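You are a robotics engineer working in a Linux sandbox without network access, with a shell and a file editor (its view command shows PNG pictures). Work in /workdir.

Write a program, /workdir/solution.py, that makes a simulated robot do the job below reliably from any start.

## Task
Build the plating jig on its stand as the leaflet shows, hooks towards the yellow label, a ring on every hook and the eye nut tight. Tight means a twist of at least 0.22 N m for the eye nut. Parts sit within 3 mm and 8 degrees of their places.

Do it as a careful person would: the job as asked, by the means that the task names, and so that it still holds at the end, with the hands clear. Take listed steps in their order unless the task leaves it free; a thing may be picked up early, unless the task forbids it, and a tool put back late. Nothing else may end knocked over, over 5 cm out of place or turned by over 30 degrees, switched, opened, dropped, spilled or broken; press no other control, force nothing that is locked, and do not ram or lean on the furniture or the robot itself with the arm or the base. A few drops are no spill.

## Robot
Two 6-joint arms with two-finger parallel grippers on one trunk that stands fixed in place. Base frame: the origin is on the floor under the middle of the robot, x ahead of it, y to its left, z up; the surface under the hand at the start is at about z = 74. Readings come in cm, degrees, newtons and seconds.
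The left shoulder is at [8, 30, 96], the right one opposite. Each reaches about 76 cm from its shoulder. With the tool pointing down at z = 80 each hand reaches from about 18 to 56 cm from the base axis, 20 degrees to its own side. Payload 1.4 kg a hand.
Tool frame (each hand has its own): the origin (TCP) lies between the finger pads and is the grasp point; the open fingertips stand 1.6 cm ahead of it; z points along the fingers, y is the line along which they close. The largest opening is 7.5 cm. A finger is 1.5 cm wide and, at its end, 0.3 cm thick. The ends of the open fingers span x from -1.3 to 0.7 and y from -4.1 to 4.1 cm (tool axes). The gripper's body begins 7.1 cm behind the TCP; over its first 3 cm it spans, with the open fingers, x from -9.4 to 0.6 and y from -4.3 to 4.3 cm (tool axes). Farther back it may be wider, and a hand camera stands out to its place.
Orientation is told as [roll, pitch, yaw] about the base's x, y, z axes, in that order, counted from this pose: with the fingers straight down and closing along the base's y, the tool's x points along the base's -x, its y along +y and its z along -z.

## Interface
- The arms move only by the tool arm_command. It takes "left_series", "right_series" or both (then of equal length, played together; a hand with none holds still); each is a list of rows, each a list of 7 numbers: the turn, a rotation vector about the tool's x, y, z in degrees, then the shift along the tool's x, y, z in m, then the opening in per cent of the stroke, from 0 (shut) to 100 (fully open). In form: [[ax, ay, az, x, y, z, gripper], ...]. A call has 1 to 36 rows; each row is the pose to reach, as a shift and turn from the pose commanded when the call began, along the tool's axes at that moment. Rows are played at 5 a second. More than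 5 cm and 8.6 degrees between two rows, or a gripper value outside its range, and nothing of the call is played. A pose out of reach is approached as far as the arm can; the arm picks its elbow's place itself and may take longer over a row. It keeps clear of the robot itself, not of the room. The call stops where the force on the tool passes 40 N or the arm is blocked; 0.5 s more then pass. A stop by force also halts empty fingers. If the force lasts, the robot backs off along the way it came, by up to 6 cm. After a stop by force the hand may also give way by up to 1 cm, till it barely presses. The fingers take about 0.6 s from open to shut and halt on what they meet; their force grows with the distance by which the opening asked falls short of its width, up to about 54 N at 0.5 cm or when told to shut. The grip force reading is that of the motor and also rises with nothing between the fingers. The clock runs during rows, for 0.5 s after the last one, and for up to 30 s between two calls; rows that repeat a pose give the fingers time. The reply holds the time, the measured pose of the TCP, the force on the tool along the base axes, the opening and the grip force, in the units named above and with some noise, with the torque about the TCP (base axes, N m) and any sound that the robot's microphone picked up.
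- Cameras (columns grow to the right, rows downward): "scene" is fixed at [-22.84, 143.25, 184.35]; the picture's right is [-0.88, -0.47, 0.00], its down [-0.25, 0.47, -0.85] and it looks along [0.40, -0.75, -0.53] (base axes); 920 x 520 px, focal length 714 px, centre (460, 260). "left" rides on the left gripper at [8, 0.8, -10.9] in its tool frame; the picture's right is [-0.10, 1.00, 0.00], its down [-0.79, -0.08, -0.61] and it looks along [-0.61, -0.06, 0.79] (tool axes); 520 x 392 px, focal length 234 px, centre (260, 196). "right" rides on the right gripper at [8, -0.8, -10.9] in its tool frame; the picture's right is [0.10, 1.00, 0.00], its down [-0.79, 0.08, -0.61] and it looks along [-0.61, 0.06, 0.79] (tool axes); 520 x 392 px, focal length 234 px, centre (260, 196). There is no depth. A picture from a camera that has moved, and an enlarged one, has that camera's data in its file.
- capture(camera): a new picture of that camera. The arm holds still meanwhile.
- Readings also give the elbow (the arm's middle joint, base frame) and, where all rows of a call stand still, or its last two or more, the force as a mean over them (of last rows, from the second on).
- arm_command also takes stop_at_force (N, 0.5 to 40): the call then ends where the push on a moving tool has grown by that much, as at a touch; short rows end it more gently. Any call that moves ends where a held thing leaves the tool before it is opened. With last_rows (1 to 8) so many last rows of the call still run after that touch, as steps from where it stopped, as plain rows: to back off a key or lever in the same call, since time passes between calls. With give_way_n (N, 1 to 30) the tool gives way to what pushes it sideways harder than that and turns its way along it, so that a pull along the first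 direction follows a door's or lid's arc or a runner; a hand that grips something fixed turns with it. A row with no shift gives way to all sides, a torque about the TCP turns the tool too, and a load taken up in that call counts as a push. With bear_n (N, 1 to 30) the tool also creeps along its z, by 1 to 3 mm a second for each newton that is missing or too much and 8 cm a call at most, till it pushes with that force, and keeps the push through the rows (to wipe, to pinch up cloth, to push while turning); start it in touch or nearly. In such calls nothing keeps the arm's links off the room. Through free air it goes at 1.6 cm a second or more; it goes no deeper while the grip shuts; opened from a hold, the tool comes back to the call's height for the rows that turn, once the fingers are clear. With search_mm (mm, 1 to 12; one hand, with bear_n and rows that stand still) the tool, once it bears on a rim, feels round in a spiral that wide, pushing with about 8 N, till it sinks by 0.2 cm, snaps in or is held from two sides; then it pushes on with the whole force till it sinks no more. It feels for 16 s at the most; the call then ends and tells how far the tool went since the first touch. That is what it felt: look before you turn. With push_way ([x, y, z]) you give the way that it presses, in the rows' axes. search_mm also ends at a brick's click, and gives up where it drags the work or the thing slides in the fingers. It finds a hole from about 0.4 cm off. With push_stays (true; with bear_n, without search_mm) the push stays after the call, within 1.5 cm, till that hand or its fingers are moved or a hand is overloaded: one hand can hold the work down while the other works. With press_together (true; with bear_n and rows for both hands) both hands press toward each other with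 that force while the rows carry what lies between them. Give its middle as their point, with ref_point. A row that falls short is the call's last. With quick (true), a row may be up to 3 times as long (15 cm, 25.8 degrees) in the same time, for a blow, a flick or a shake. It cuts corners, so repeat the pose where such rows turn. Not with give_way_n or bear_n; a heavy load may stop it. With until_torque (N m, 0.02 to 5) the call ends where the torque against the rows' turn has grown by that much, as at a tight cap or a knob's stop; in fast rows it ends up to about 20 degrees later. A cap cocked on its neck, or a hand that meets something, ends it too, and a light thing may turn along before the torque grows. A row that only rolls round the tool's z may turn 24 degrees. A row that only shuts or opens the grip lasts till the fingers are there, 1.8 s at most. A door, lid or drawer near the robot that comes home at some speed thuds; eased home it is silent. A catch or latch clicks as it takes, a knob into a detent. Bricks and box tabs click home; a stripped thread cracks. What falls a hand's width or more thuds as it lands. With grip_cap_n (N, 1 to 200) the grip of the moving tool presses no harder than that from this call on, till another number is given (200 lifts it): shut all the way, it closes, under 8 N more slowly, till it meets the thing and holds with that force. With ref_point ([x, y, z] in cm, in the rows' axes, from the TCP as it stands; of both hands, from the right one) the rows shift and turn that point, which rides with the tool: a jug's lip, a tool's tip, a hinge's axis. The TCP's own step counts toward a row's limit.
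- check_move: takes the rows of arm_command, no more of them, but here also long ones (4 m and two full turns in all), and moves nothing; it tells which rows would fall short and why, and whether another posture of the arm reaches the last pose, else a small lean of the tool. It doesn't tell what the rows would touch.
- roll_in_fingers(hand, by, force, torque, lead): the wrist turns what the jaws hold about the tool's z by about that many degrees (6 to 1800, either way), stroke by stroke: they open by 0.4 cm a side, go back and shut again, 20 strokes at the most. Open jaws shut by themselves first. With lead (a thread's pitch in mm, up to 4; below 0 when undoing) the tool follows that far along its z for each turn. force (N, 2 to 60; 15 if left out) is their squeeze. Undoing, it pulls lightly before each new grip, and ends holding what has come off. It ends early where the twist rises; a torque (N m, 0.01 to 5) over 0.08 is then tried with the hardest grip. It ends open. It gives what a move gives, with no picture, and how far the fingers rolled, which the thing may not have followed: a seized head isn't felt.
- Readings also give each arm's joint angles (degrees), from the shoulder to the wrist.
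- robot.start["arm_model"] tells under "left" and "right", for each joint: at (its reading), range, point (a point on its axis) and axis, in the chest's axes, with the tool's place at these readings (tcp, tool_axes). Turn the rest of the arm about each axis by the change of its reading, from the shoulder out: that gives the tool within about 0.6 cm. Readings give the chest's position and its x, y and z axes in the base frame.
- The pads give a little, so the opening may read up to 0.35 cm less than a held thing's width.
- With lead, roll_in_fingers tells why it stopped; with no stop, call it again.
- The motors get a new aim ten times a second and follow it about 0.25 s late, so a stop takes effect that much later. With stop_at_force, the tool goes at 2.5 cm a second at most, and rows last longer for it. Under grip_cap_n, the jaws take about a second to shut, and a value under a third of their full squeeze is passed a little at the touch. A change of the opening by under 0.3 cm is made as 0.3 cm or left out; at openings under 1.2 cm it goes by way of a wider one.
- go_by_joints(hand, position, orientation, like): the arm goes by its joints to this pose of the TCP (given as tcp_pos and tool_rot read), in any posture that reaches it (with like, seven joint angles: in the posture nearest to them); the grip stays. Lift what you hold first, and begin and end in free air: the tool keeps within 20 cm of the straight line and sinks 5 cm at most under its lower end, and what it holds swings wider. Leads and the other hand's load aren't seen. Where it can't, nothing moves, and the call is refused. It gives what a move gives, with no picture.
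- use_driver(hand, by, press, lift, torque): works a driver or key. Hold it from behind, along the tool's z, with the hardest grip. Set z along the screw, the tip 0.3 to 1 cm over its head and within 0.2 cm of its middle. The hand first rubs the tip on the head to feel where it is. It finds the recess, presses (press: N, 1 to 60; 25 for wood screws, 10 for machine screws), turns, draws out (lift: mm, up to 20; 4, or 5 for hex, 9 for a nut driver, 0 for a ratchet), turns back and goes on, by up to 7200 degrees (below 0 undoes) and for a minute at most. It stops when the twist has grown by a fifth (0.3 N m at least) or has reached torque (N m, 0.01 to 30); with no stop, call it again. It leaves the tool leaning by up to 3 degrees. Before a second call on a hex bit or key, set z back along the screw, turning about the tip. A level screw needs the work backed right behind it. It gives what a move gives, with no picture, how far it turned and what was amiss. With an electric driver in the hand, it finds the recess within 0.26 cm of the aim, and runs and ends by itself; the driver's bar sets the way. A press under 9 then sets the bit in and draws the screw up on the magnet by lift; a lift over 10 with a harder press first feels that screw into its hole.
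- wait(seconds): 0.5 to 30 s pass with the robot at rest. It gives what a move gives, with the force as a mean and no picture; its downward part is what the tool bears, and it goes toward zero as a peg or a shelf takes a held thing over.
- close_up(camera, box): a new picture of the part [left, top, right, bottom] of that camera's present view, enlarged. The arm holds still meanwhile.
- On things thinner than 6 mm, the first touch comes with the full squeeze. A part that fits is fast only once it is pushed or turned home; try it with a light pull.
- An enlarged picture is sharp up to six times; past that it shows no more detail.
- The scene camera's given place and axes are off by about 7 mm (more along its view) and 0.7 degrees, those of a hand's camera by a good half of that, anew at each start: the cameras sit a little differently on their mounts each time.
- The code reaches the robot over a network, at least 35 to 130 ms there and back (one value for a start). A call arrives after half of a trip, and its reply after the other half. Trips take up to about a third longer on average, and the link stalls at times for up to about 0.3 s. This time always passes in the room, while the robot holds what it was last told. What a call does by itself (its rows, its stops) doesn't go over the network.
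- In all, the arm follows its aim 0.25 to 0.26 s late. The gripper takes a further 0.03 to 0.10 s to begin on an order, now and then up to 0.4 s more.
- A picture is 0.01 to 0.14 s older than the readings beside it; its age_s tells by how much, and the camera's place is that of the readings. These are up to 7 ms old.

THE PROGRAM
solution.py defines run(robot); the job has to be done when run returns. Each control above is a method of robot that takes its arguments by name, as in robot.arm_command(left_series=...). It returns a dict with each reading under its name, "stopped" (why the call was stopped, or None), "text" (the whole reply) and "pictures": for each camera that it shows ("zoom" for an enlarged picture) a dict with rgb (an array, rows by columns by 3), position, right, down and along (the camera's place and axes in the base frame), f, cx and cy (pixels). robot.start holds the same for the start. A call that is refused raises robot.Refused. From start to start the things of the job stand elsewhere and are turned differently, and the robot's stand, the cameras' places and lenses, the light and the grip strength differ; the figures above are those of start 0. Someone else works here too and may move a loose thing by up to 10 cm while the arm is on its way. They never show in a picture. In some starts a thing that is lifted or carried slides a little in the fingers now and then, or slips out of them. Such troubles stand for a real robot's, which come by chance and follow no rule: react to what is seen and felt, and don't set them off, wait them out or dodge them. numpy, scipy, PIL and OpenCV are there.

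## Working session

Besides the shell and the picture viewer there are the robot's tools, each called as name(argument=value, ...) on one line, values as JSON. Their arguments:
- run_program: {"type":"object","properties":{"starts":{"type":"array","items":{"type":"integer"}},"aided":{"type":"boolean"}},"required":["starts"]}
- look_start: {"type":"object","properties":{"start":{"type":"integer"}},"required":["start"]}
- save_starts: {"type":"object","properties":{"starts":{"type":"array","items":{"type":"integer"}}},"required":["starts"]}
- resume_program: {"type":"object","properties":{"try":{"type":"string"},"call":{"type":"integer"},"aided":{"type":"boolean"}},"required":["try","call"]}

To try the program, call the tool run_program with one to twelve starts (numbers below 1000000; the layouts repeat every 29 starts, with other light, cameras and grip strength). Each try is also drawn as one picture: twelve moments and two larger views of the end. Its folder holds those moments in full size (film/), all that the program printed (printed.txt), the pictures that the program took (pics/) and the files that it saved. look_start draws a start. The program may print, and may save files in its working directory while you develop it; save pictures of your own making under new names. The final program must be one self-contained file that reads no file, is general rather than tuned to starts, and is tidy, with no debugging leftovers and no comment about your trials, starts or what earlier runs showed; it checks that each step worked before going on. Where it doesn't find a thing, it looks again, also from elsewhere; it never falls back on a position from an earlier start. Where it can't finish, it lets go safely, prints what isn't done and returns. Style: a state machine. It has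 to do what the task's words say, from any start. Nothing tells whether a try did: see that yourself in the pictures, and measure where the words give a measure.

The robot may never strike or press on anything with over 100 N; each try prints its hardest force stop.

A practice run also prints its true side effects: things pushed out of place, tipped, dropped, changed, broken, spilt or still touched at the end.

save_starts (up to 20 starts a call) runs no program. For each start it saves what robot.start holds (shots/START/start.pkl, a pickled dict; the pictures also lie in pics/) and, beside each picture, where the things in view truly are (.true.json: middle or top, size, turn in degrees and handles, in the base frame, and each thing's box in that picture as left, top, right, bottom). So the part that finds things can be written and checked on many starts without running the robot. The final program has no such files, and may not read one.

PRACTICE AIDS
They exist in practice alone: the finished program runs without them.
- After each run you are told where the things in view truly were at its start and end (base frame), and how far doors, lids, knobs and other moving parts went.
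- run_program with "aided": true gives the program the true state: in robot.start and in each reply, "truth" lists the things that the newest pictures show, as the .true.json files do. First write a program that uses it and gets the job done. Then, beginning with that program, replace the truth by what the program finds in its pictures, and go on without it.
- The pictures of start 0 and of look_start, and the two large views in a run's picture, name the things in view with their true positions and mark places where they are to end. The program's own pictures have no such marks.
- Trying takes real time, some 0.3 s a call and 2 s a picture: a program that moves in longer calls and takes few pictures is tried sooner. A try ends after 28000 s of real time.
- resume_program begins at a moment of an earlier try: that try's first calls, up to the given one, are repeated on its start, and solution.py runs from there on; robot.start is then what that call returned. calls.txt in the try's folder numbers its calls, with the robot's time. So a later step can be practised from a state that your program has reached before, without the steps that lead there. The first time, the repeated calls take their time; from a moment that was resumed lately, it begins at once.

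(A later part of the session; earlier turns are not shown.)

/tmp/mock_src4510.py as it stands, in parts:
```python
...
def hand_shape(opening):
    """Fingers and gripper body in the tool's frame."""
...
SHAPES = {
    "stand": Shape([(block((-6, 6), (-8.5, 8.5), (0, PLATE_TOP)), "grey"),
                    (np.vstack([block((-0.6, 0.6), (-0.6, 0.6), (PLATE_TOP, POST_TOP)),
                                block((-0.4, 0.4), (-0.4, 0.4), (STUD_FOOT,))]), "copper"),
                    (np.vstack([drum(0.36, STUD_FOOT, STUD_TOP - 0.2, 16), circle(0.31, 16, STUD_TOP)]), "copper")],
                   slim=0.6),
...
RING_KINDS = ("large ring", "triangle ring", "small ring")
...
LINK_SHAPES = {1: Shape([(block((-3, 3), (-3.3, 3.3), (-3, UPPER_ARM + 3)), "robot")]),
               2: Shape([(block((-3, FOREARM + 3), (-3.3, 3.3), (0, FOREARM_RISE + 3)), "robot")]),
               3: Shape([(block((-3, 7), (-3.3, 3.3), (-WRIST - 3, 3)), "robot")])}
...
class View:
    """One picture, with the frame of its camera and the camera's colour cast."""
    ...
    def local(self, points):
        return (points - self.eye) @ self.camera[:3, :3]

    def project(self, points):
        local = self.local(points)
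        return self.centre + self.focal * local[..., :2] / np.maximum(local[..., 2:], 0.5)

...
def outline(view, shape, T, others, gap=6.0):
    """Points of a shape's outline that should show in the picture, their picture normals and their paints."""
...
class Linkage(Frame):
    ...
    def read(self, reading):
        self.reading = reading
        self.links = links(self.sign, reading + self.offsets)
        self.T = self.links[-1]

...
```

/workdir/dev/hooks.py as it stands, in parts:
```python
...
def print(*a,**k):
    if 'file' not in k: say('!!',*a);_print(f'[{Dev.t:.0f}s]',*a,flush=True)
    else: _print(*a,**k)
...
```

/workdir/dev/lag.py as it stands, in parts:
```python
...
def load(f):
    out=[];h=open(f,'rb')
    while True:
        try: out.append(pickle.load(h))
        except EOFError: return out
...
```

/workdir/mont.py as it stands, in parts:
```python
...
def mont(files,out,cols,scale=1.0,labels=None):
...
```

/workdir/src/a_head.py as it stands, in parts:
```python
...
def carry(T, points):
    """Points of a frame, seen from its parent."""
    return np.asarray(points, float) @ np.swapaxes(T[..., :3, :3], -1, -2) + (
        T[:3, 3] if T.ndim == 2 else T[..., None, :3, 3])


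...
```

```bash
cd /workdir/runs; for d in 019_*; do echo $d $(stat -c %y $d/o001.jpg | cut -c12-19) $(stat -c %y $d/log.txt | cut -c12-19) $(stat -c %y $d/film.png | cut -c12-19) $(ls $d/o*.jpg | wc -l) $(du -sh $d|cut -f1); done; df -h /workdir | tail -1; sed -n 568,662p 019_start0/log.txt | cut -c1-170
```

```text
019_start0 10:22:23 10:43:21 00:00:00 157 94M
019_start13 10:22:25 10:31:42 00:00:00 51 28M
019_start20 10:22:55 10:39:56 00:00:00 168 84M
019_start23 10:22:27 10:32:15 00:00:00 82 46M
019_start5 10:22:26 10:30:17 00:00:00 50 28M
/dev/vda        252G  2.5G   79G   3% /
[668s c359] == choose cpu 56
[668s c359]   plan right small ring [ 46.46 -29.62  76.59] z [ 0.1   0.08 -0.99] cost 0.33 w 0.4 to [57.8  -3.83 95.79]
[668s c359] == reach cpu 59
[678s c360]   mv r 27 at [ 45.76 -29.56  82.92] miss [-0.14 -0.02 -0.08] 0.5 F [-0.1, 0.2, 1.2] w 2.37
[678s c361]   p136 r f1041 small ring ok q0.93 n42 s0 [-0.05  0.03 -0.03  0.26  0.28  0.45]
[678s c361] == grasp cpu 59
[679s c362]   mv r 4 at [ 45.95 -29.38  80.63] miss [-0.1  -0.04  0.07] 0.6 F [-0.2, 0.8, 1.5] w 2.37
[679s c363]   p137 r f935 small ring ok q0.96 n70 s0 [ 0.05 -0.04  0.02 -0.12 -0.33 -0.26]
[682s c364]   mv r 6 at [ 46.14 -29.26  78.93] miss [-0.07 -0.05 -0.15] 0.3 F [0.8, -1.0, 1.0] w 2.37
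[683s c365]   grip (0, 4) 0.33 53.5
[685s c366]   mv r 6 at [ 46.2  -29.29  81.92] miss [ 0.07 -0.05  0.03] 0.2 F [0.5, -0.1, -2.6] w 0.33
[685s c367]   p138 r f848 small ring ok q1.00 n36 s3 [ 0.09 -0.18  0.01 -2.38 -3.28  1.82]
[685s c367] == bring cpu 59
[695s c369]   mv r 38 at [54.7  -6.25 97.75] miss [ 0.17 -0.09  0.12] 0.3 F [-5.0, -0.6, -0.7] w 0.33
[695s c369] == hang cpu 59
[695s c370]   p139 r f964 stand NO q0.00 n8 s0 [-0.47  0.84 -0.56 -0.18  0.85 -0.13]
[695s c370]   p139 r f964 bar ok q0.62 n106 s3 [-0.24  0.11  0.26  0.35 -0.27  0.05]
[695s c371]   p140 r f654 bar ok q0.65 n69 s0 [-0.   -0.02 -0.01  0.   -0.06 -0.01]
[695s c371]   p140 r f654 small ring ok q1.00 n26 s1 [-0.01 -0.03  0.02 -0.07 -0.92  0.07]
[697s c372]   mv r 5 at [55.37 -6.09 97.54] miss [-0.19  0.07 -0.08] 0.2 F [-6.6, -0.4, -0.2] w 0.33
[701s c373]   mv r 15 at [57.54 -6.33 97.47] miss [-0.15 -0.11 -0.17] 0.9 F [-8.8, 0.1, -0.9] w 0.33
[701s c374]   p141 r f668 bar NO q0.38 n55 s9 [ 0.01 -0.11  0.17  0.68 -0.58  7.43]
[701s c374]   p141 r f668 small ring ok q1.00 n26 s0 [-0.01 -0.01  0.03  0.28 -0.38  0.1 ]
[703s c375]   mv r 7 at [57.8  -6.22 95.71] miss [ 0.06 -0.   -0.37] 0.5 F [0.6, -0.3, 1.5] w 0.33
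[703s c375] == release cpu 59
[705s c376]   >> heard: thud
[705s c376]   grip (1.4, 3) 1.44 0.1
[707s c377]   mv r 9 at [57.39 -9.96 97.36] miss [ 0.12 -0.07  0.16] 0.2 F [0.7, 0.9, -2.2] w 1.44
[707s c377] == check cpu 60
[707s c378]   p142 r f794 bar ok q0.54 n59 s9 [-0.26  0.06  0.33  0.32 -0.92  8.22]
[707s c378]   p142 r f794 small ring NO q0.27 n98 s3 [-0.6   0.05 -0.06  0.18 -0.14 -9.06]
[711s c379]   mv r 12 at [ 49.24 -10.11 105.78] miss [-0.11  0.03  0.  ] 0.3 F [4.4, 1.4, 2.3] w 1.44
[711s c380]   p143 r f1168 small ring NO q0.00 n144 s0 [0. 0. 0. 0. 0. 0.]
[716s c382]   mv l 18 at [ 20.22  38.35 104.79] miss [ 0.25 -0.11 -0.1 ] 0.0 F [1.0, -0.6, 1.5] w 3.77
[719s c383]   mv r 7 at [ 45.3   -5.93 106.41] miss [0.14 0.02 0.02] 0.2 F [4.2, 2.8, 3.2] w 1.44
[719s c384]   p144 r f1159 small ring NO q0.00 n143 s0 [0. 0. 0. 0. 0. 0.]
[719s c384] == choose cpu 60
[719s c384]   plan right small ring [ 59.11 -29.91  76.56] z [ 0.34 -0.1  -0.93] cost 0.40 w 0.4 to [58.51  3.82 95.82]
[719s c384] == reach cpu 62
[725s c385]   mv r 17 at [ 57.3  -29.93  82.81] miss [ 0.07 -0.03  0.08] 0.3 F [1.2, 0.4, 1.5] w 2.44
[725s c386]   p145 r f1053 small ring ok q0.88 n77 s1 [ 0.04 -0.09 -0.02 -0.06 -2.14  0.11]
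[725s c386] == grasp cpu 62
[727s c387]   mv r 5 at [ 58.01 -30.24  80.35] miss [ 0.04 -0.04 -0.  ] 0.2 F [0.0, -0.9, 1.1] w 2.44
[727s c388]   p146 r f935 small ring ok q0.89 n87 s1 [ 0.05  0.05  0.04 -0.05 -0.49 -0.1 ]
[729s c389]   mv r 5 at [ 58.67 -30.46  78.99] miss [ 0.14 -0.13  0.  ] 0.3 F [-4.6, -1.0, 0.6] w 2.44
[732s c390]   mv r 9 at [ 58.73 -30.4   79.03] miss [ 0.2  -0.07  0.06] 0.2 F [-3.5, 0.3, 0.9] w 2.44
[733s c391]   grip (0, 4) 0.37 54.0
[735s c392]   mv r 6 at [ 58.59 -30.52  81.96] miss [-0.15 -0.14 -0.07] 0.3 F [-0.3, 1.1, -2.5] w 0.37
[735s c393]   p147 r f862 small ring ok q0.98 n52 s3 [-0.07 -0.13 -0.11 -2.14  3.63  1.04]
[735s c393] == bring cpu 62
[741s c394]   mv r 20 at [55.35  1.06 98.68] miss [0.14 0.01 0.42] 0.5 F [-0.2, -0.5, -1.4] w 0.37
[741s c394] == hang cpu 63
[741s c395]   p148 r f429 stand ok q0.67 n21 s4 [ 0.02  0.25  0.45  0.21 -0.38  0.19]
[741s c395]   p148 r f429 bar ok q0.78 n136 s3 [ 0.05 -0.17 -0.11 -0.32  0.02 -0.53]
[741s c396]   p149 r f626 bar ok q0.60 n111 s3 [ 0.01 -0.01 -0.02  0.02 -0.29 -0.07]
[741s c396]   p149 r f626 small ring ok q0.78 n36 s1 [ 0.04 -0.03  0.02  0.06 -0.26 -0.75]
[744s c397]   mv r 6 at [56.3   1.22 98.15] miss [ 0.    0.02 -0.12] 0.3 F [-6.0, -2.8, -1.4] w 0.37
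[748s c398]   mv r 14 at [58.43  1.45 98.23] miss [ 0.    0.05 -0.08] 0.2 F [-7.3, -1.7, -2.2] w 0.37
[748s c399]   p150 r f598 bar ok q0.52 n54 s2 [-0.21  0.07  0.02 -0.04  0.03  0.01]
[748s c399]   p150 r f598 small ring ok q0.47 n30 s1 [ 0.01  0.    0.01  0.09 -0.06 -0.05]
[750s c400]   mv r 7 at [58.48  1.28 97.14] miss [ 0.09 -0.13  0.4 ] 0.7 F [6.1, 1.1, 1.9] w 0.37
[750s c400] == release cpu 63
[751s c401]   grip (1.4, 3) 1.37 0.1
[754s c402]   mv r 7 at [57.4  -1.87 99.13] miss [0.17 0.13 0.03] 0.4 F [6.2, 1.3, 0.5] w 1.37
[754s c402] == check cpu 63
[754s c403]   p151 r f779 bar ok q0.71 n77 s3 [-0.08  0.1   0.35  0.52 -0.02 -0.67]
[754s c403]   p151 r f779 small ring ok q0.51 n99 s3 [  0.09   0.    -0.     0.21  -2.72 -11.59]
[754s c403] == choose cpu 64
[754s c403]   plan right small ring [ 50.65 -29.76  76.6 ] z [ 0.89 -0.02 -0.46] cost 1.72 w 0.4 to [57.78 11.77 95.81]
[754s c403] == reach cpu 64
[762s c404]   mv r 25 at [ 45.82 -29.34  80.57] miss [ 0.09  0.08 -0.03] 0.4 F [0.8, 1.0, 2.0] w 2.37
[762s c405]   p152 r f1136 small ring ok q0.85 n117 s7 [-0.09 -0.22 -0.5  -0.12  1.51 -0.68]
[762s c405] == grasp cpu 65
[764s c406]   mv r 5 at [ 48.   -29.87  79.33] miss [-0.07  0.04 -0.04] 0.2 F [-0.7, 0.4, 1.8] w 2.37
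[764s c407]   p153 r f1029 small ring ok q0.81 n129 s2 [ 0.08 -0.05 -0.18 -0.02 -0.08 -0.45]
[766s c408]   mv r 6 at [ 49.39 -30.26  78.78] miss [-0.04 -0.33  0.11] 0.2 F [-1.6, 0.3, 2.5] w 2.37
[769s c409]   mv r 9 at [ 49.45 -30.15  78.79] miss [ 0.01 -0.25  0.06] 0.2 F [-1.9, 0.9, 2.6] w 2.37
[771s c410]   mv r 9 at [ 49.39 -29.86  78.82] miss [-0.05  0.04  0.08] 0.1 F [-1.7, 0.5, 3.0] w 2.37
[773s c411]   grip (0, 4) 0.0 41.3
[773s c411] !! grasp: the small ring is not between the fingers
[773s c411] == recover cpu 66
[774s c412]   grip (2.4, 3) 2.41 0.1
[777s c413]   mv r 8 at [ 45.97 -29.77  80.48] miss [ 0.05  0.02 -0.1 ] 0.3 F [2.2, 0.5, -3.1] w 2.41
[777s c413] == choose cpu 66
[777s c413]   plan right small ring [ 50.68 -29.84  76.56] z [ 0.88 -0.03 -0.48] cost 1.72 w 0.4 to [57.8  11.79 95.82]
[777s c413] == reach cpu 67
[779s c414]   mv r 1 at [ 45.97 -29.54  80.53] miss [ 0.04  0.22 -0.12] 0.2 F [1.1, -0.2, -2.8] w 2.41
[779s c415]   p154 r f1136 small ring ok q0.50 n143 s4 [ 0.13 -0.21  0.08 -0.11  1.71 -0.75]
[779s c415] == grasp cpu 67
[781s c416]   mv r 5 at [ 48.32 -29.78  79.51] miss [ 0.04  0.14 -0.03] 0.5 F [-2.8, 0.5, 1.5] w 2.41
[781s c417]   p155 r f1018 small ring ok q0.66 n128 s5 [ 0.11 -0.15 -0.01 -0.04  1.86 -0.18]
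[783s c418]   mv r 6 at [ 49.61 -29.89  78.67] miss [-0.06  0.1  -0.14] 0.4 F [-2.3, 0.2, 0.7] w 2.41
[785s c419]   grip (0, 4) 0.0 41.9
[785s c419] !! grasp: the small ring is not between the fingers
[785s c419] == recover cpu 67
```

```bash
cd /workdir; cat mont.py; python -c "
from mont import mont
mont([f'runs/019_start0/o{n:03d}.jpg' for n in (139,140,141,142,148,149,150,151,152,153,154,155)],'v/a.png',4,0.85)"
```

```text
import sys, cv2, numpy as np
def mont(files,out,cols,scale=1.0,labels=None):
    ims=[cv2.imread(f) if isinstance(f,str) else f for f in files]
    h=max(i.shape[0] for i in ims); w=max(i.shape[1] for i in ims)
    rows=(len(ims)+cols-1)//cols
    M=np.zeros((rows*h,cols*w,3),np.uint8)
    for k,i in enumerate(ims):
        i=i.copy()
        if labels: cv2.putText(i,str(labels[k]),(5,22),0,0.7,(0,255,255),2)
        M[k//cols*h:k//cols*h+i.shape[0],k%cols*w:k%cols*w+i.shape[1]]=i
    if scale!=1: M=cv2.resize(M,None,fx=scale,fy=scale,interpolation=cv2.INTER_AREA if scale<1 else cv2.INTER_CUBIC)
    cv2.imwrite(out,M)
```

View /workdir/v/a.png

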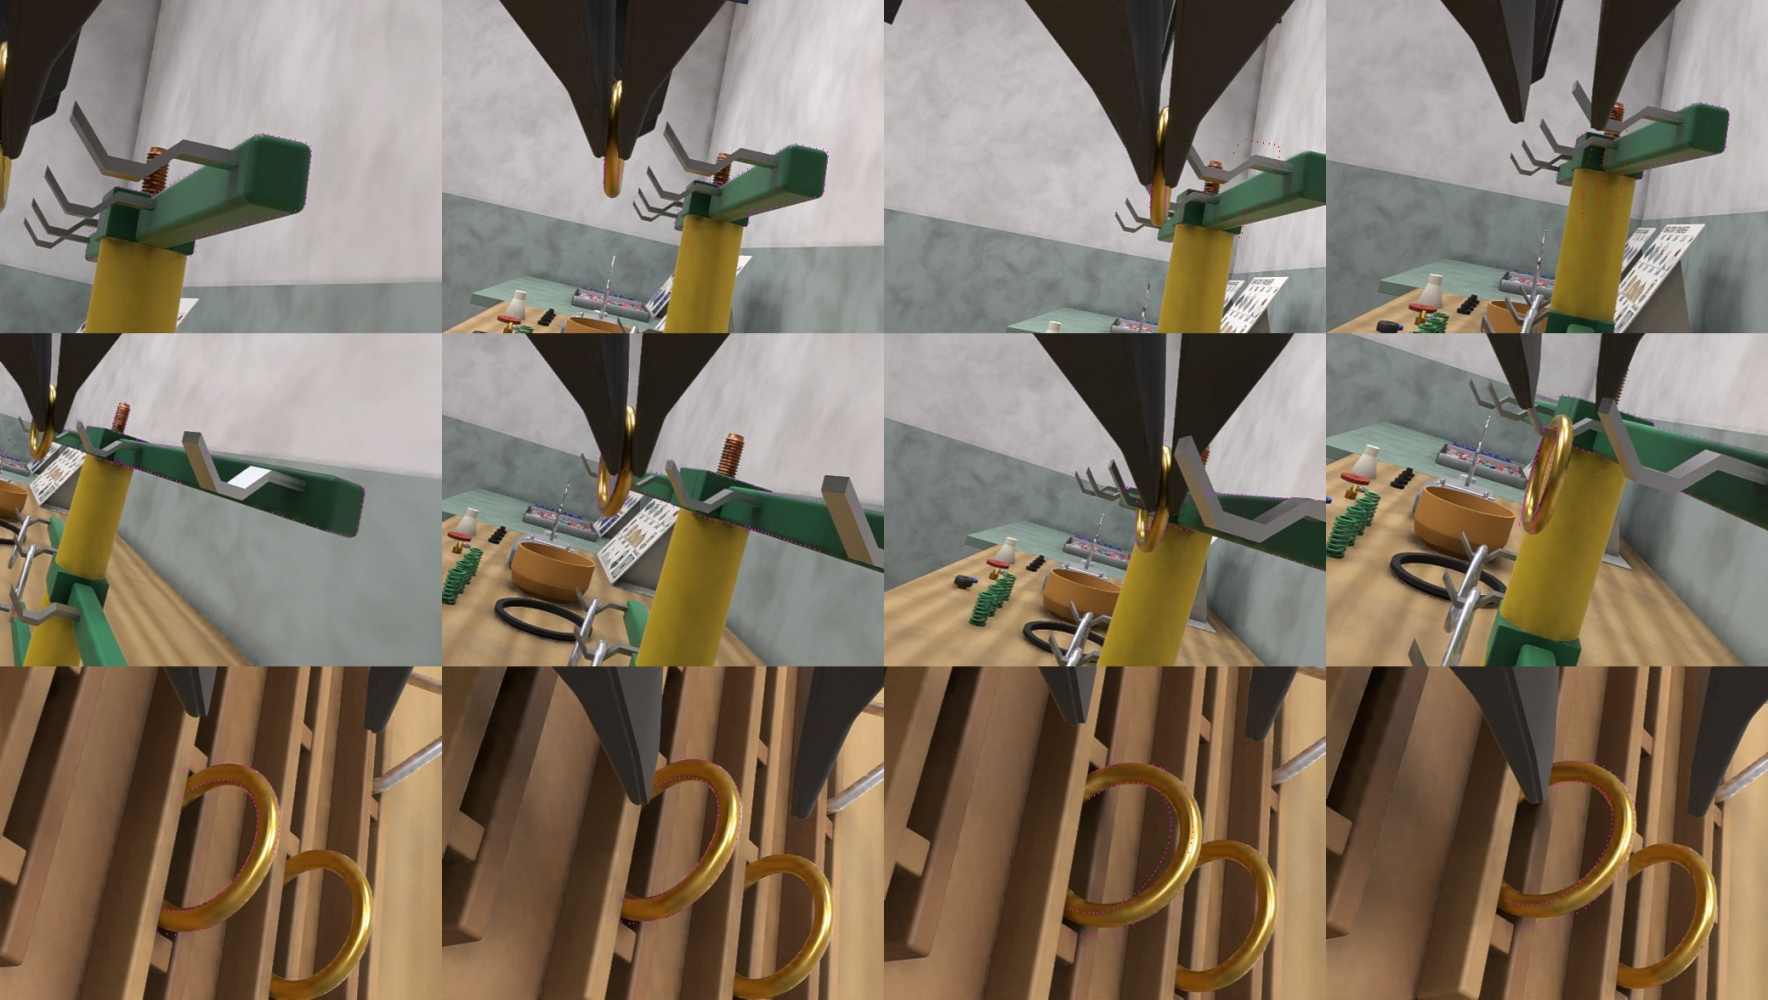

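```bash
cd /workdir/runs; grep -n "heard\|STOPPED" 019_*/log.txt | cut -c1-200; grep "!! nut\|!!   turned" 019_start5/log.txt | cut -c1-150 | head -12; tail -32 019_start5/log.txt | head -16| cut -c1-170; grep -B12 -A3 "put_aside" 019_start23/log.txt | head -30 | cut -c1-170; tail -3 019_start5/calls.txt | cut -c1-300
```

```text
019_start0/log.txt:593:[705s c376]   >> heard: thud
019_start13/log.txt:257:[337s c155] STOPPED stopped in row 22 (left hand): the torque grew by the amount asked; the commanded pose is now the measured one
019_start5/log.txt:212:[279s c129] STOPPED stopped in row 19 (left hand): the torque grew by the amount asked; the commanded pose is now the measured one
[109s c75] !! nut [  -0.      0.03   25.23    0.39    0.33 -100.89] deg 39.86273452451576 miss [ 0.01 -0.1  -0.06]
[114s c77] !!   turned 40.45322201424301 w 0.65 [0.15, -0.05, 0.11] None
[122s c81] !! nut [  -0.02    0.02   25.1     1.02    0.09 -141.04] deg 89.55350567823103 miss [-0.1  -0.04  0.14]
[131s c83] !!   turned 90.77628113916839 w 3.35 [0.14, -0.33, 0.09] None
[137s c86] !! nut [ -0.02   0.    25.04  -0.24  -0.82 129.62] deg 90.3208397881892 miss [ 0.1  -0.15  0.08]
[146s c88] !!   turned 92.14071409848788 w 0.68 [0.24, -0.25, 0.09] None
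[154s c92] !! nut [-0.04 -0.   24.96  0.52 -0.94 39.17] deg 90.07504836685504 miss [-0.02 -0.06 -0.01]
[163s c94] !!   turned 90.93246197441849 w 3.38 [0.04, -0.22, 0.11] None
[169s c97] !! nut [ -0.03  -0.    24.91   0.93  -0.4  -53.78] deg 87.22065819910458 miss [-0.1  -0.16 -0.01]
[178s c99] !!   turned 87.73835146801551 w 0.68 [0.21, -0.23, 0.07] None
[184s c102] !! nut [  -0.04   -0.01   24.87    1.56    0.52 -140.72] deg 90.4675004063973 miss [ 0.29  0.13 -0.05]
[195s c104] !!   turned 91.43816193834294 w 3.35 [-0.02, -0.06, 0.09] None
[291s c137] !!    tighten 16 13.968575420503406 [0.15, 0.16, 0.1] 0.68
[292s c138]   mv l 3 at [ 50.52  23.99 102.59] miss [0.05 0.16 0.05] 2.3 F [-3.3, -2.6, 1.5] w 0.68
[292s c138] !!    tighten 18 15.753604571185434 [0.11, 0.07, 0.06] 0.68
[294s c139]   mv l 3 at [ 50.54  24.   102.6 ] miss [0.07 0.16 0.06] 1.6 F [-4.6, -1.6, -0.2] w 0.68
[294s c139] !!    tighten 20 18.521658090165865 [0.14, -0.1, 0.09] 0.68
[295s c140]   mv l 3 at [ 50.54  24.   102.59] miss [0.08 0.15 0.05] 2.2 F [-3.7, -2.1, -0.2] w 0.68
[295s c140] !!    tighten 22 19.90754931911983 [0.04, -0.05, 0.12] 0.68
[297s c141]   mv l 3 at [ 50.53  24.01 102.61] miss [0.08 0.16 0.06] 2.0 F [-3.7, -2.2, -0.3] w 0.68
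[297s c141] !!    tighten 24 22.094014086588366 [0.02, 0.05, 0.11] 0.68
[298s c142]   mv l 1 at [ 50.53  24.02 102.6 ] miss [ 0.  0. -0.] 0.0 F [-2.1, -2.5, -0.1] w 0.68
[299s c143]   grip (5.4, 3) 5.36 0.1
[302s c144]   mv l 7 at [ 47.9   26.25 104.98] miss [-0.11  0.11  0.11] 1.9 F [-0.2, -0.8, -2.7] w 5.36
[302s c145]   p50 l f584 stand ok q1.00 n25 s3 [ 0.15 -0.2   0.1   0.11 -0.3  -0.27]
[302s c145]   p50 l f584 nut ok q0.63 n111 s3 [  0.14  -0.09   0.13  -0.3    0.83 -20.7 ]
[302s c145] == choose cpu 9
[302s c145] == finish cpu 9
[352s c204]   mv r 14 at [ 53.7  -25.71  80.17] miss [ 0.01 -0.08 -0.24] 0.3 F [-6.0, 3.7, 0.7] w 2.4
[352s c205]   p80 r f907 triangle ring ok q0.68 n110 s6 [-0.28  0.07 -0.11 -0.58  0.07  2.46]
[352s c205] == grasp cpu 32
[354s c206]   mv r 5 at [ 53.65 -23.64  78.99] miss [-0.03 -0.05 -0.12] 0.3 F [-0.9, -0.7, 1.4] w 2.4
[354s c207]   p81 r f796 triangle ring ok q0.68 n80 s3 [-0.05  0.04 -0.07 -0.31 -0.15  0.69]
[356s c208]   mv r 6 at [ 53.65 -22.26  78.56] miss [-0.01  0.03  0.23] 0.1 F [5.7, -2.5, -1.5] w 2.4
[358s c209]   mv r 9 at [ 53.68 -22.13  78.58] miss [-0.01  0.18  0.21] 0.2 F [4.3, -1.5, -1.7] w 2.4
[361s c210]   mv r 9 at [ 53.58 -22.1   78.43] miss [-0.11  0.21  0.07] 0.2 F [2.9, -0.9, -2.0] w 2.4
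[362s c211]   grip (0, 4) 0.35 58.3
[364s c212]   mv r 6 at [ 53.71 -22.1   81.49] miss [ 0.12 -0.03  0.06] 0.3 F [0.7, -1.3, -2.8] w 0.35
[364s c213]   p82 r f716 triangle ring ok q0.44 n45 s3 [ 0.26  0.06  0.13  1.26 -5.53 -1.69]
[364s c213] == bring cpu 32
[364s c213] == put_aside cpu 32
[364s c213] !! put_aside: there is no room for the triangle ring
[364s c213] == recover cpu 33
[364s c213] == bring cpu 33
[364s c213] == put_aside cpu 33
[364s c213] !! put_aside: there is no room for the triangle ring
[364s c213] == recover cpu 34
[364s c213] == bring cpu 34
[364s c213] == put_aside cpu 34
[364s c213] !! put_aside: there is no room for the triangle ring
[364s c213] == recover cpu 35
[364s c213] == bring cpu 35
[364s c213] == put_aside cpu 35
[364s c213] !! put_aside: there is no room for the triangle ring
[364s c213] == recover cpu 36
[364s c213] == bring cpu 36
[364s c213] == put_aside cpu 36
[364s c213] !! put_aside: there is no room for the triangle ring
146 302.9 s go_by_joints
147 306.5 s arm_command
148 311.4 s arm_command
```

```bash
cd /workdir; ls runs/019_start5/o*.jpg | tail -3; python -c "
from mont import mont
mont([f'runs/019_start5/o{n:03d}.jpg' for n in (35,36,42,48,49,50)]+[f'runs/019_start13/o{n:03d}.jpg' for n in (35,36,42,49,50,51)],'v/a.png',6,0.6)"
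```

```text
runs/019_start5/o048.jpg
runs/019_start5/o049.jpg
runs/019_start5/o050.jpg
```

View /workdir/v/a.png

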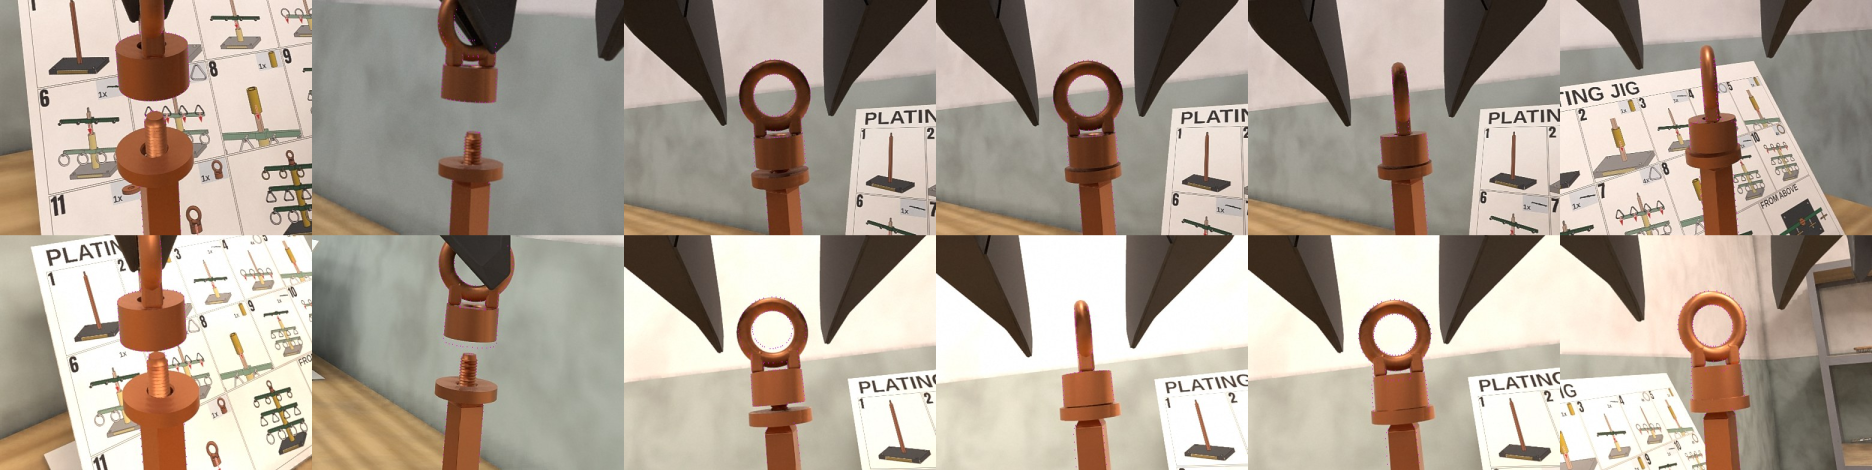

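```bash
cd /workdir; for s in 0 20 23; do echo == $s; awk '/== /{st=$4} / ring (ok|NO) /{printf "%s:%s:%s:%s:%s ", substr(st,1,2),$3,substr($6,1,1),$8,$9} /== choose/{print ""}' runs/019_start$s/log.txt | grep -v '^$' | tail -n +2; done; ls runs/019_start20/pics | head -5; cat dev/mock.py
```

```text
== 0
re:p44:l:ok:q0.83 gr:p45:l:ok:q0.83 gr:p46:l:ok:q0.82 ha:p48:l:NO:q0.00 ha:p49:l:ok:q0.88 ch:p50:l:ok:q0.82 
re:p51:l:ok:q0.76 gr:p52:l:ok:q0.71 gr:p53:l:ok:q0.47 ha:p55:l:NO:q0.11 ha:p56:l:ok:q0.63 ch:p57:l:ok:q0.67 
re:p58:l:ok:q0.64 gr:p59:l:ok:q0.50 gr:p60:l:NO:q0.29 ha:p62:l:ok:q0.62 ha:p63:l:ok:q0.50 ch:p64:l:ok:q0.78 
re:p86:t:ok:q0.68 gr:p87:t:ok:q0.72 gr:p88:t:ok:q0.74 ha:p90:t:ok:q0.43 ha:p92:t:ok:q0.44 ha:p93:t:ok:q0.42 ch:p94:t:ok:q0.49 
re:p95:t:ok:q0.62 gr:p96:t:ok:q0.60 gr:p97:t:ok:q0.78 ha:p99:t:ok:q0.48 ha:p100:t:ok:q0.46 ch:p101:t:NO:q0.39 ch:p102:t:ok:q0.55 
re:p103:t:ok:q0.53 
re:p104:t:ok:q0.74 gr:p105:t:ok:q0.74 gr:p106:t:ok:q0.70 ha:p108:t:NO:q0.37 ha:p109:t:NO:q0.35 ch:p110:t:NO:q0.29 ch:p111:t:ok:q0.77 
re:p136:s:ok:q0.93 gr:p137:s:ok:q0.96 gr:p138:s:ok:q1.00 ha:p140:s:ok:q1.00 ha:p141:s:ok:q1.00 ch:p142:s:NO:q0.27 ch:p143:s:NO:q0.00 ch:p144:s:NO:q0.00 
re:p145:s:ok:q0.88 gr:p146:s:ok:q0.89 gr:p147:s:ok:q0.98 ha:p149:s:ok:q0.78 ha:p150:s:ok:q0.47 ch:p151:s:ok:q0.51 
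re:p152:s:ok:q0.85 gr:p153:s:ok:q0.81 
re:p154:s:ok:q0.50 gr:p155:s:ok:q0.66 
re:p156:s:ok:q0.78 gr:p157:s:ok:q0.77 
== 20
re:p84:l:ok:q0.78 gr:p85:l:ok:q0.75 gr:p86:l:ok:q0.73 ha:p88:l:NO:q0.15 ha:p89:l:ok:q0.47 ch:p90:l:ok:q0.62 
re:p91:l:ok:q0.74 gr:p92:l:ok:q0.68 gr:p93:l:ok:q0.47 ha:p95:l:ok:q0.49 ha:p96:l:ok:q0.59 ch:p97:l:NO:q0.37 ch:p98:l:ok:q0.51 
re:p99:l:ok:q0.55 gr:p100:l:ok:q0.58 gr:p101:l:NO:q0.39 ha:p103:l:NO:q0.29 ha:p104:l:ok:q0.41 ch:p105:l:ok:q0.77 
re:p132:t:ok:q0.75 gr:p133:t:ok:q0.50 gr:p134:t:ok:q0.74 ha:p136:t:NO:q0.32 ha:p137:t:ok:q0.48 ch:p138:t:ok:q0.52 
re:p139:t:ok:q0.54 gr:p140:t:ok:q0.51 gr:p141:t:ok:q0.69 ha:p143:t:ok:q0.46 ha:p144:t:ok:q0.61 ch:p145:t:ok:q0.69 
re:p146:t:ok:q0.68 gr:p147:t:ok:q0.63 gr:p148:t:ok:q0.73 ha:p150:t:ok:q0.42 ha:p151:t:NO:q0.32 ch:p152:t:NO:q0.22 ch:p153:t:ok:q0.76 
re:p154:t:ok:q0.62 gr:p155:t:ok:q0.56 gr:p156:t:ok:q0.81 ha:p158:t:NO:q0.40 ha:p159:t:ok:q0.67 ch:p160:t:ok:q0.41 
== 23
re:p43:l:ok:q0.82 gr:p44:l:ok:q0.83 gr:p45:l:ok:q0.47 ha:p47:l:ok:q0.47 ha:p48:l:ok:q0.61 ch:p49:l:ok:q0.53 
re:p50:l:ok:q0.78 gr:p51:l:ok:q0.69 gr:p52:l:ok:q0.74 ha:p54:l:NO:q0.17 ha:p55:l:ok:q0.42 ch:p56:l:ok:q0.60 
re:p57:l:ok:q0.70 gr:p58:l:ok:q0.66 gr:p59:l:ok:q0.73 ha:p61:l:ok:q0.45 ha:p62:l:ok:q0.47 ch:p63:l:ok:q0.70 
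re:p80:t:ok:q0.68 gr:p81:t:ok:q0.68 gr:p82:t:ok:q0.44 
000_left.json
000_left.png
000_right.json
000_right.png
000_scene.json
# offline dry run: ideal arms, no pictures.  usage: python dev/mock.py layouts...
import sys,glob,pickle,time,os
src=''.join(open(f).read() for f in sorted(glob.glob('/workdir/src/*.py')))
open('/tmp/mock_src%d.py'%os.getpid(),'w').write(src)
exec(compile(src,'/tmp/mock_src%d.py'%os.getpid(),'exec'))
np.set_printoptions(precision=1,suppress=True,linewidth=200)
LAY=pickle.load(open('/workdir/dev/lay.pkl','rb'));START=pickle.load(open('/workdir/shots/0/start.pkl','rb'))
V=int(os.environ.get('V',0))
class R:
    start=START
    class Refused(Exception):pass
six=lambda T:0
class M: t=0;pics=0;b=None;state='';worst={}
def play(self,aims,**o):
    aims=np.array(aims);M.t+=len(aims)/5+0.7
    b=M.b.bench;p=M.b.plan
    out=[p.thing] if p is not None and M.state not in('reach','bring') else []
    c=b.clearance(self,aims,left_out=out,opening=self.width if self.opening==0 else self.opening).min()
    if c<M.worst.get(M.state,(0.1,))[0]: M.worst[M.state]=(round(c,2),p and p.thing.kind)
    self.aim=self.joints=self.reading=aims[-1].copy();self.linkage.read(self.joints)
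    self.width=self.opening if self.opening>0 else p.hold.width
    self.reply={'stopped':None,'text':'',self.side+'_wrist_torque':[0,0,2]}
    return not(o.get('until_torque') and M.b.strokes>13)
SOFTNESS[:]=0;Hand.play=play;Hand.learn_lag=lambda *a:None
def look(self,hand,things,*a,**k): M.pics+=1;return [True]*len(things)
Bench.look=look;Bench.fit_fingers=lambda *a:None
def stand_of(l): r=min(LAY[l]['large ring']);return np.array([r[0]+13.1,r[1]+22.2])
def build(l,seed):
    rng=np.random.default_rng(seed)
    b=M.b=Builder(R());be=b.bench;s=stand_of(l)
    for h in be.hands:
        h.lag[:]=0;h.aim=h.joints=h.reading=PARKED.copy();h.linkage.read(h.joints)
    def add(kind,x,y,yaw):
        t=Thing(be.belief,kind,None,shift(x,y,TABLE)@turn('z',yaw)@resting(kind)[0],ON_TABLE);be.things.append(t);return t
    add('stand',*s,0);rack=add('rack',*(s+[-6.8,-30]),0)
    be.things+=[Thing(be.belief,k,rack,T,IN_SLOT) for k,T in RING_SLOTS]
    add('leaflet',*(s+([13.5,-rng.uniform(15,28)] if seed%2 else [12,-17])),0 if seed%2 else -20)
    for x,y,a in LAY[l]['hook bar']:
        T=shift(x,y)@turn('z',a+90)@shift(1.15);add('bar',T[0,3],T[1,3],a+90)
    for x,y,a in LAY[l]['spacer tube']: add('tube',x,y,a)
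    spots=[np.array(t[:2])-stand_of(k) for k in range(28) for t in LAY[k]['spacer tube']]+[(-24,-32),(-23,-43),(-20,-20)]*6
    for kind in ['tube']*(3-len(LAY[l]['spacer tube']))+['bar']*(3-len(LAY[l]['hook bar']))+['washer','nut']:
        for _ in range(999):
            p=s+spots[rng.integers(len(spots))] if kind!='bar' else s+[rng.uniform(-25,10),rng.uniform(25,40)]
            pts=np.array([[*p,TABLE+0.7]]) if kind!='bar' else np.array([[p[0],p[1]+d,TABLE+.7] for d in(-12,-6,0,6,12)])
            if p[0]>23 and min(sh.distance(carry(inverse(T),pts)).min() for sh,T in be.solids())>4:break
        add(kind,*p,rng.uniform(0,360)*(kind!='bar'))
    b.begin();return b
def traced(name):
    f=getattr(Builder,name)
    def g(self):
        M.state=name;t=time.process_time();r=f(self);M.cpu[name]=M.cpu.get(name,0)+time.process_time()-t
        if name=='choose' and r.__name__=='reach':
            p=self.plan;tag=p.hand.side[0].upper()+p.thing.kind[:2]+('' if p.berth.anchor else '~' if p.hold.lifts else '>');M.seq.append(tag)
            if V: print(tag,p.thing.world()[:3,3],(p.thing.world()@p.grasp)[:3,2],p.hold.cost,(p.berth.base()@p.berth.rest)[:3,3],'t',round(M.t))
            if len(M.seq)>45: return self.finish
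        return r
    g.__name__=name;setattr(Builder,name,g)
for n in 'choose reach grasp pull bring thread hang set_down put_aside release check let_nut_go wind tighten inspect recover finish'.split():
    if hasattr(Builder,n): traced(n)
if __name__=='__main__':
  for a in sys.argv[1:]:
    l,_,seed=a.partition(':');l=int(l);M.t=M.pics=0;M.worst={};M.cpu={};M.seq=[]
    b=build(l,int(seed or l));print('---',l,stand_of(l));b.run(b.choose)
    print(' '.join(M.seq),'| t',round(M.t),'pics',M.pics,M.worst,{k:round(v) for k,v in M.cpu.items() if v>3},flush=True)
```

```bash
cd /workdir; ls runs/019_start20/pics | sed -n '8,14p'; python -c "
from mont import mont
mont([f'runs/019_start20/o{n:03d}.jpg' for n in (86,88,89,90,101,103,104,97,134,136,137,138,150,151,152,160)],'v/a.png',4,0.9)"
```

```text
008_left.png
009_zoom.json
009_zoom.png
010_zoom.json
010_zoom.png
011_zoom.json
011_zoom.png
```

View /workdir/v/a.png

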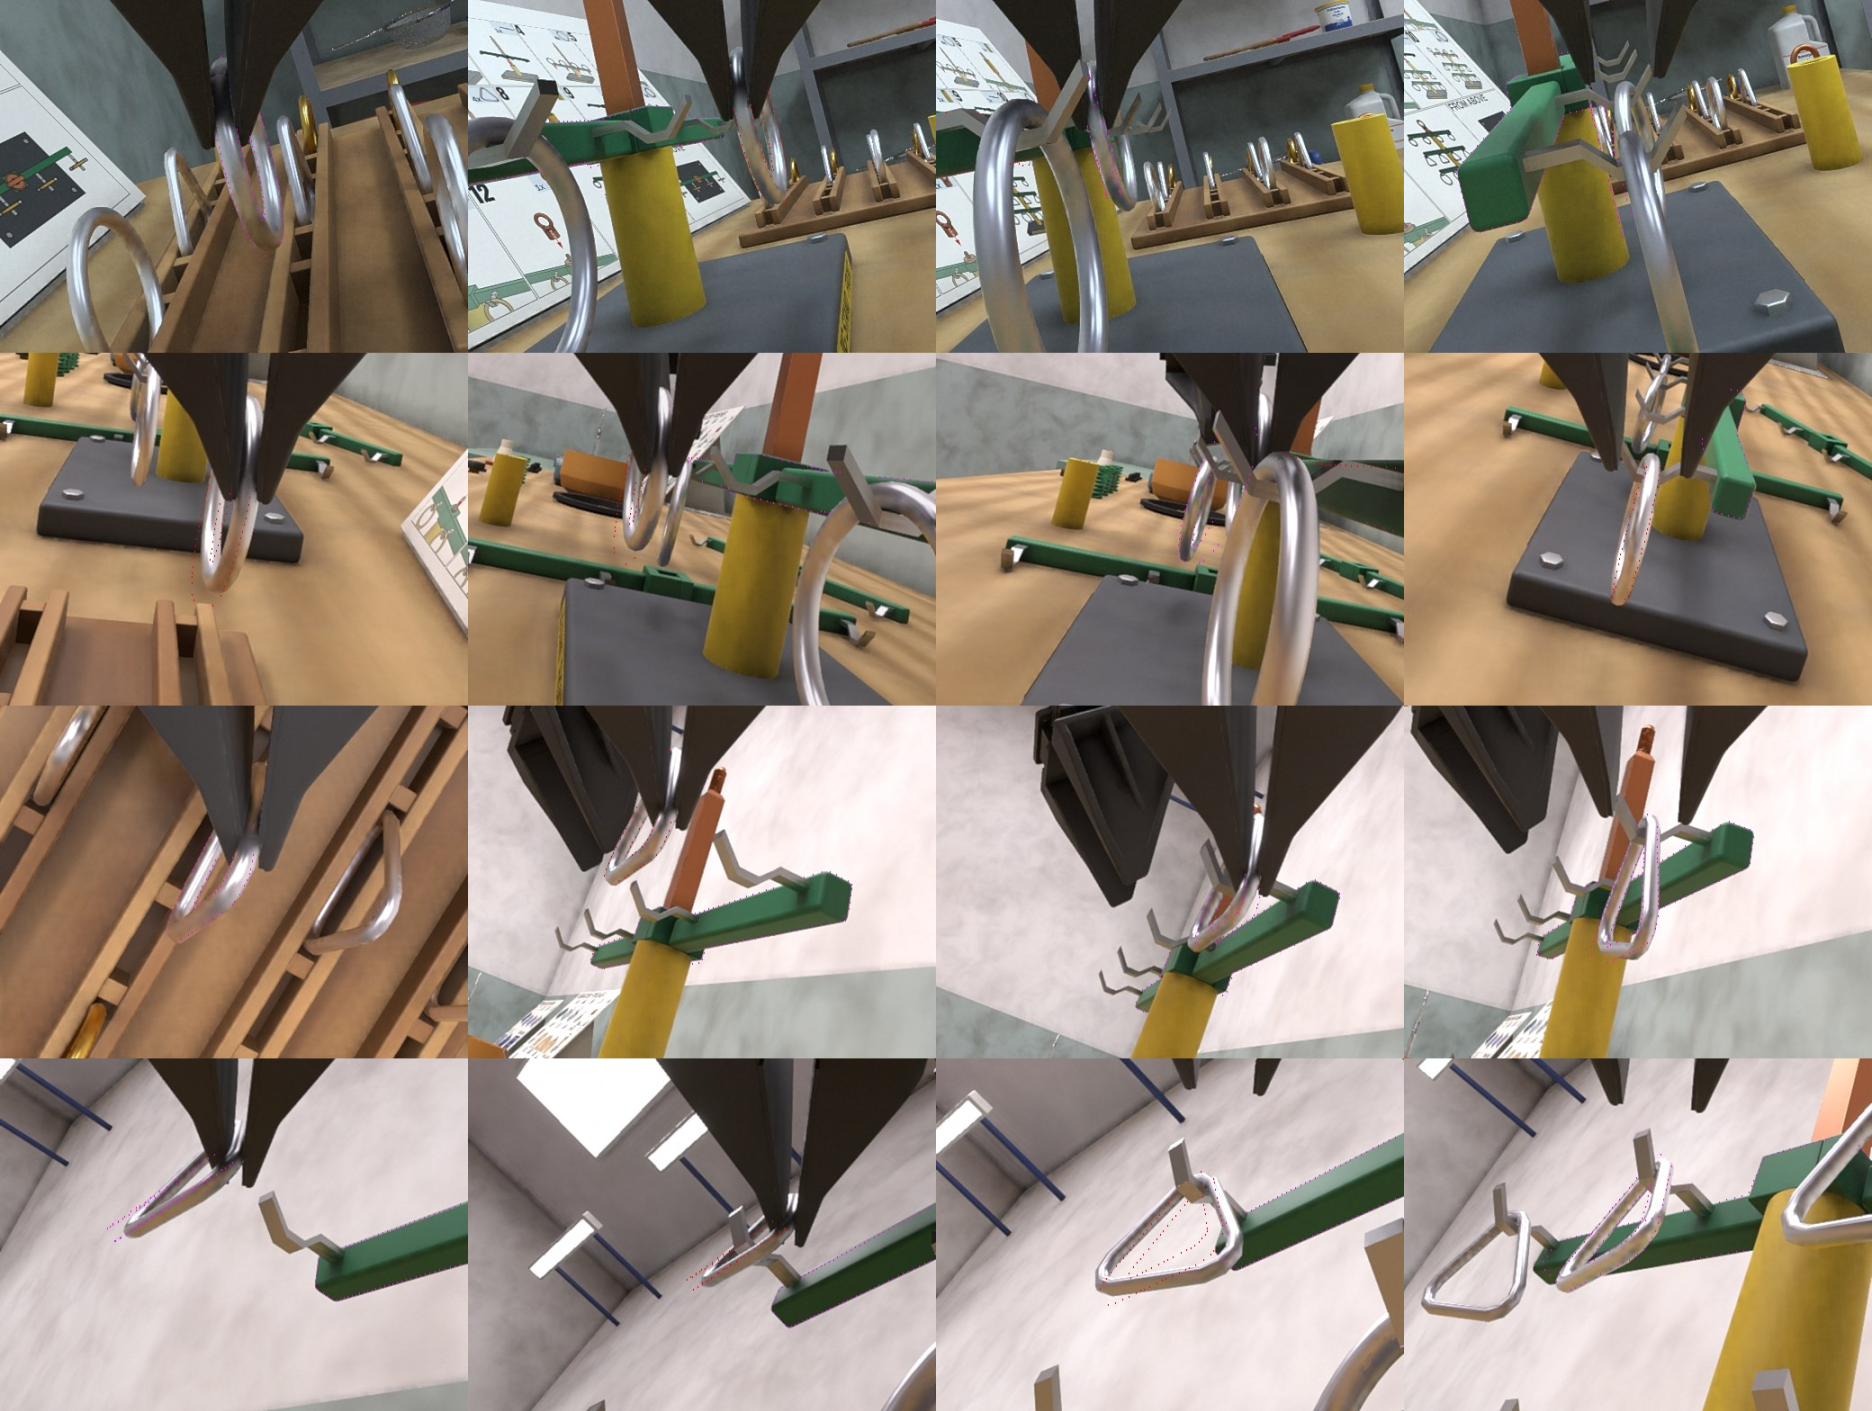

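```bash
cd /workdir; cp -r src src_v019; cat > dev/off.py <<'E'
import sys,glob,pickle,json,os,time
src=''.join(open(f).read() for f in sorted(glob.glob('/workdir/src/*.py')))
open('/tmp/off_src.py','w').write(src);exec(compile(src,'/tmp/off_src.py','exec'))
sys.path.insert(0,'/workdir');from mont import mont
np.set_printoptions(precision=2,suppress=True,linewidth=200)
def records(run,name='fits.pkl'):
    f=open(f'/workdir/runs/{run}/{name}','rb');out=[]
    while 1:
        try: out.append(pickle.load(f))
        except EOFError: return out
class Fr:
    def __init__(s,T): s.T=T
    def world(s): return s.T
def view_of(run,r):
    f=glob.glob(f'/workdir/runs/{run}/pics/{r["call"]:03d}_*.png')[0];j=json.load(open(f[:-3]+'json'))
    return View(dict(rgb=cv2.imread(f)[:,:,::-1],f=j['f'],cx=j['cx'],cy=j['cy']),Fr(r['camera']),r['cast'])
def others_of(r):
    o=[(SHAPES[k],T) for k,T in r['things']]
    for w,fr in r['hands']: o+=[(hand_shape(round(w,1)),fr[-1])]+[(s,fr[k]) for k,s in LINK_SHAPES.items()]
    return o
def draw(v,shape,T,others,col=(255,0,255),im=None,gap=6):
    im=np.ascontiguousarray(v.rgb[:,:,::-1].astype(np.uint8)) if im is None else im
    for p in v.project(outline(v,shape,T,others,gap)[0]): cv2.rectangle(im,(int(p[0]-.5),int(p[1]-.5)),(int(p[0]+.5),int(p[1]+.5)),col,-1)
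    return im
def crop(v,im,shape,T,size=260):
    p=v.project(carry(T,shape.corners));c=(p.max(0)+p.min(0))/2;h=min(np.ptp(p,axis=0).max()/2+15,200)
    M=np.array([[-size/2/h,0,size/2+c[0]*size/2/h],[0,-size/2/h,size/2+c[1]*size/2/h]]);return cv2.warpAffine(im,M,(size,size),flags=cv2.INTER_LINEAR)
E
ls runs/019_start20/pics | sed -n '100,104p'; cat runs/019_start20/pics/009_zoom.json; python - <<'E'
exec(open('/workdir/dev/off.py').read())
for run in ('019_start0','019_start20','019_start23'):
    R=[r for r in records(run) if r['kind'] in RING_KINDS]; print(run,len(R),sum(r['held'] for r in R))
E
```

```text
065_zoom.png
066_zoom.json
066_zoom.png
067_zoom.json
067_zoom.png
{"position": [25.07, 33.89, 108.97], "right": [0.6556, 0.7539, 0.0446], "down": [0.3274, -0.3369, 0.8828], "along": [0.6805, -0.5641, -0.4676], "f": 1159.4, "cx": 632.2, "cy": 530.9, "age_s": 0.047}019_start0 66 28
019_start20 50 24
019_start23 28 13
```

```bash
cd /workdir; cat > /tmp/g1.py <<'E'
exec(open('/workdir/dev/off.py').read())
run='019_start20';R={r['n']:r for r in records(run) if r['kind'] in RING_KINDS}
ims=[]
for n in (86,89,101,103,134,137,150,160):
    r=R[n];v=view_of(run,r);sh=SHAPES[r['kind']]
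    I=cv2.GaussianBlur(np.sqrt(v.rgb+6),(0,0),1.0)
    gy,gx=np.gradient(I,axis=(0,1));z=cv2.GaussianBlur(np.dstack([(gx*gx-gy*gy).sum(2),2*(gx*gy).sum(2),(gx*gx+gy*gy).sum(2)]),(0,0),0.8)
    tau=np.median(z[...,2]);print(tau**.5)
    s=z[...,:2]/(z[...,2:]+6*tau+0.05**2)
    hsv=np.dstack([(np.degrees(np.arctan2(s[...,1],s[...,0]))%360/2),np.full(s.shape[:2],255),255*np.linalg.norm(s,axis=2)]).astype(np.uint8)
    k=int(0.4*v.focal/v.local(r['T'][:3,3])[2]*2)*2+1
    med=cv2.medianBlur(v.rgb.astype(np.uint8),min(k,255));d=np.linalg.norm(np.sqrt(med+6.)-np.sqrt(v.rgb+6),axis=2)
    ims.append([crop(v,x,sh,r['T'],230) for x in (draw(v,sh,r['T'],others_of(r)),cv2.cvtColor(hsv,cv2.COLOR_HSV2BGR),np.dstack([np.clip(d*100,0,255).astype(np.uint8)]*3))])
mont([i[k] for k in range(3) for i in ims],'/workdir/v/a.png',8)
E
python /tmp/g1.py
```

```text
Traceback (most recent call last):
  File "/tmp/g1.py", line 5, in <module>
    r=R[n];v=view_of(run,r);sh=SHAPES[r['kind']]
             ~~~~~~~^^^^^^^
  File "<string>", line 15, in view_of
IndexError: list index out of range
```

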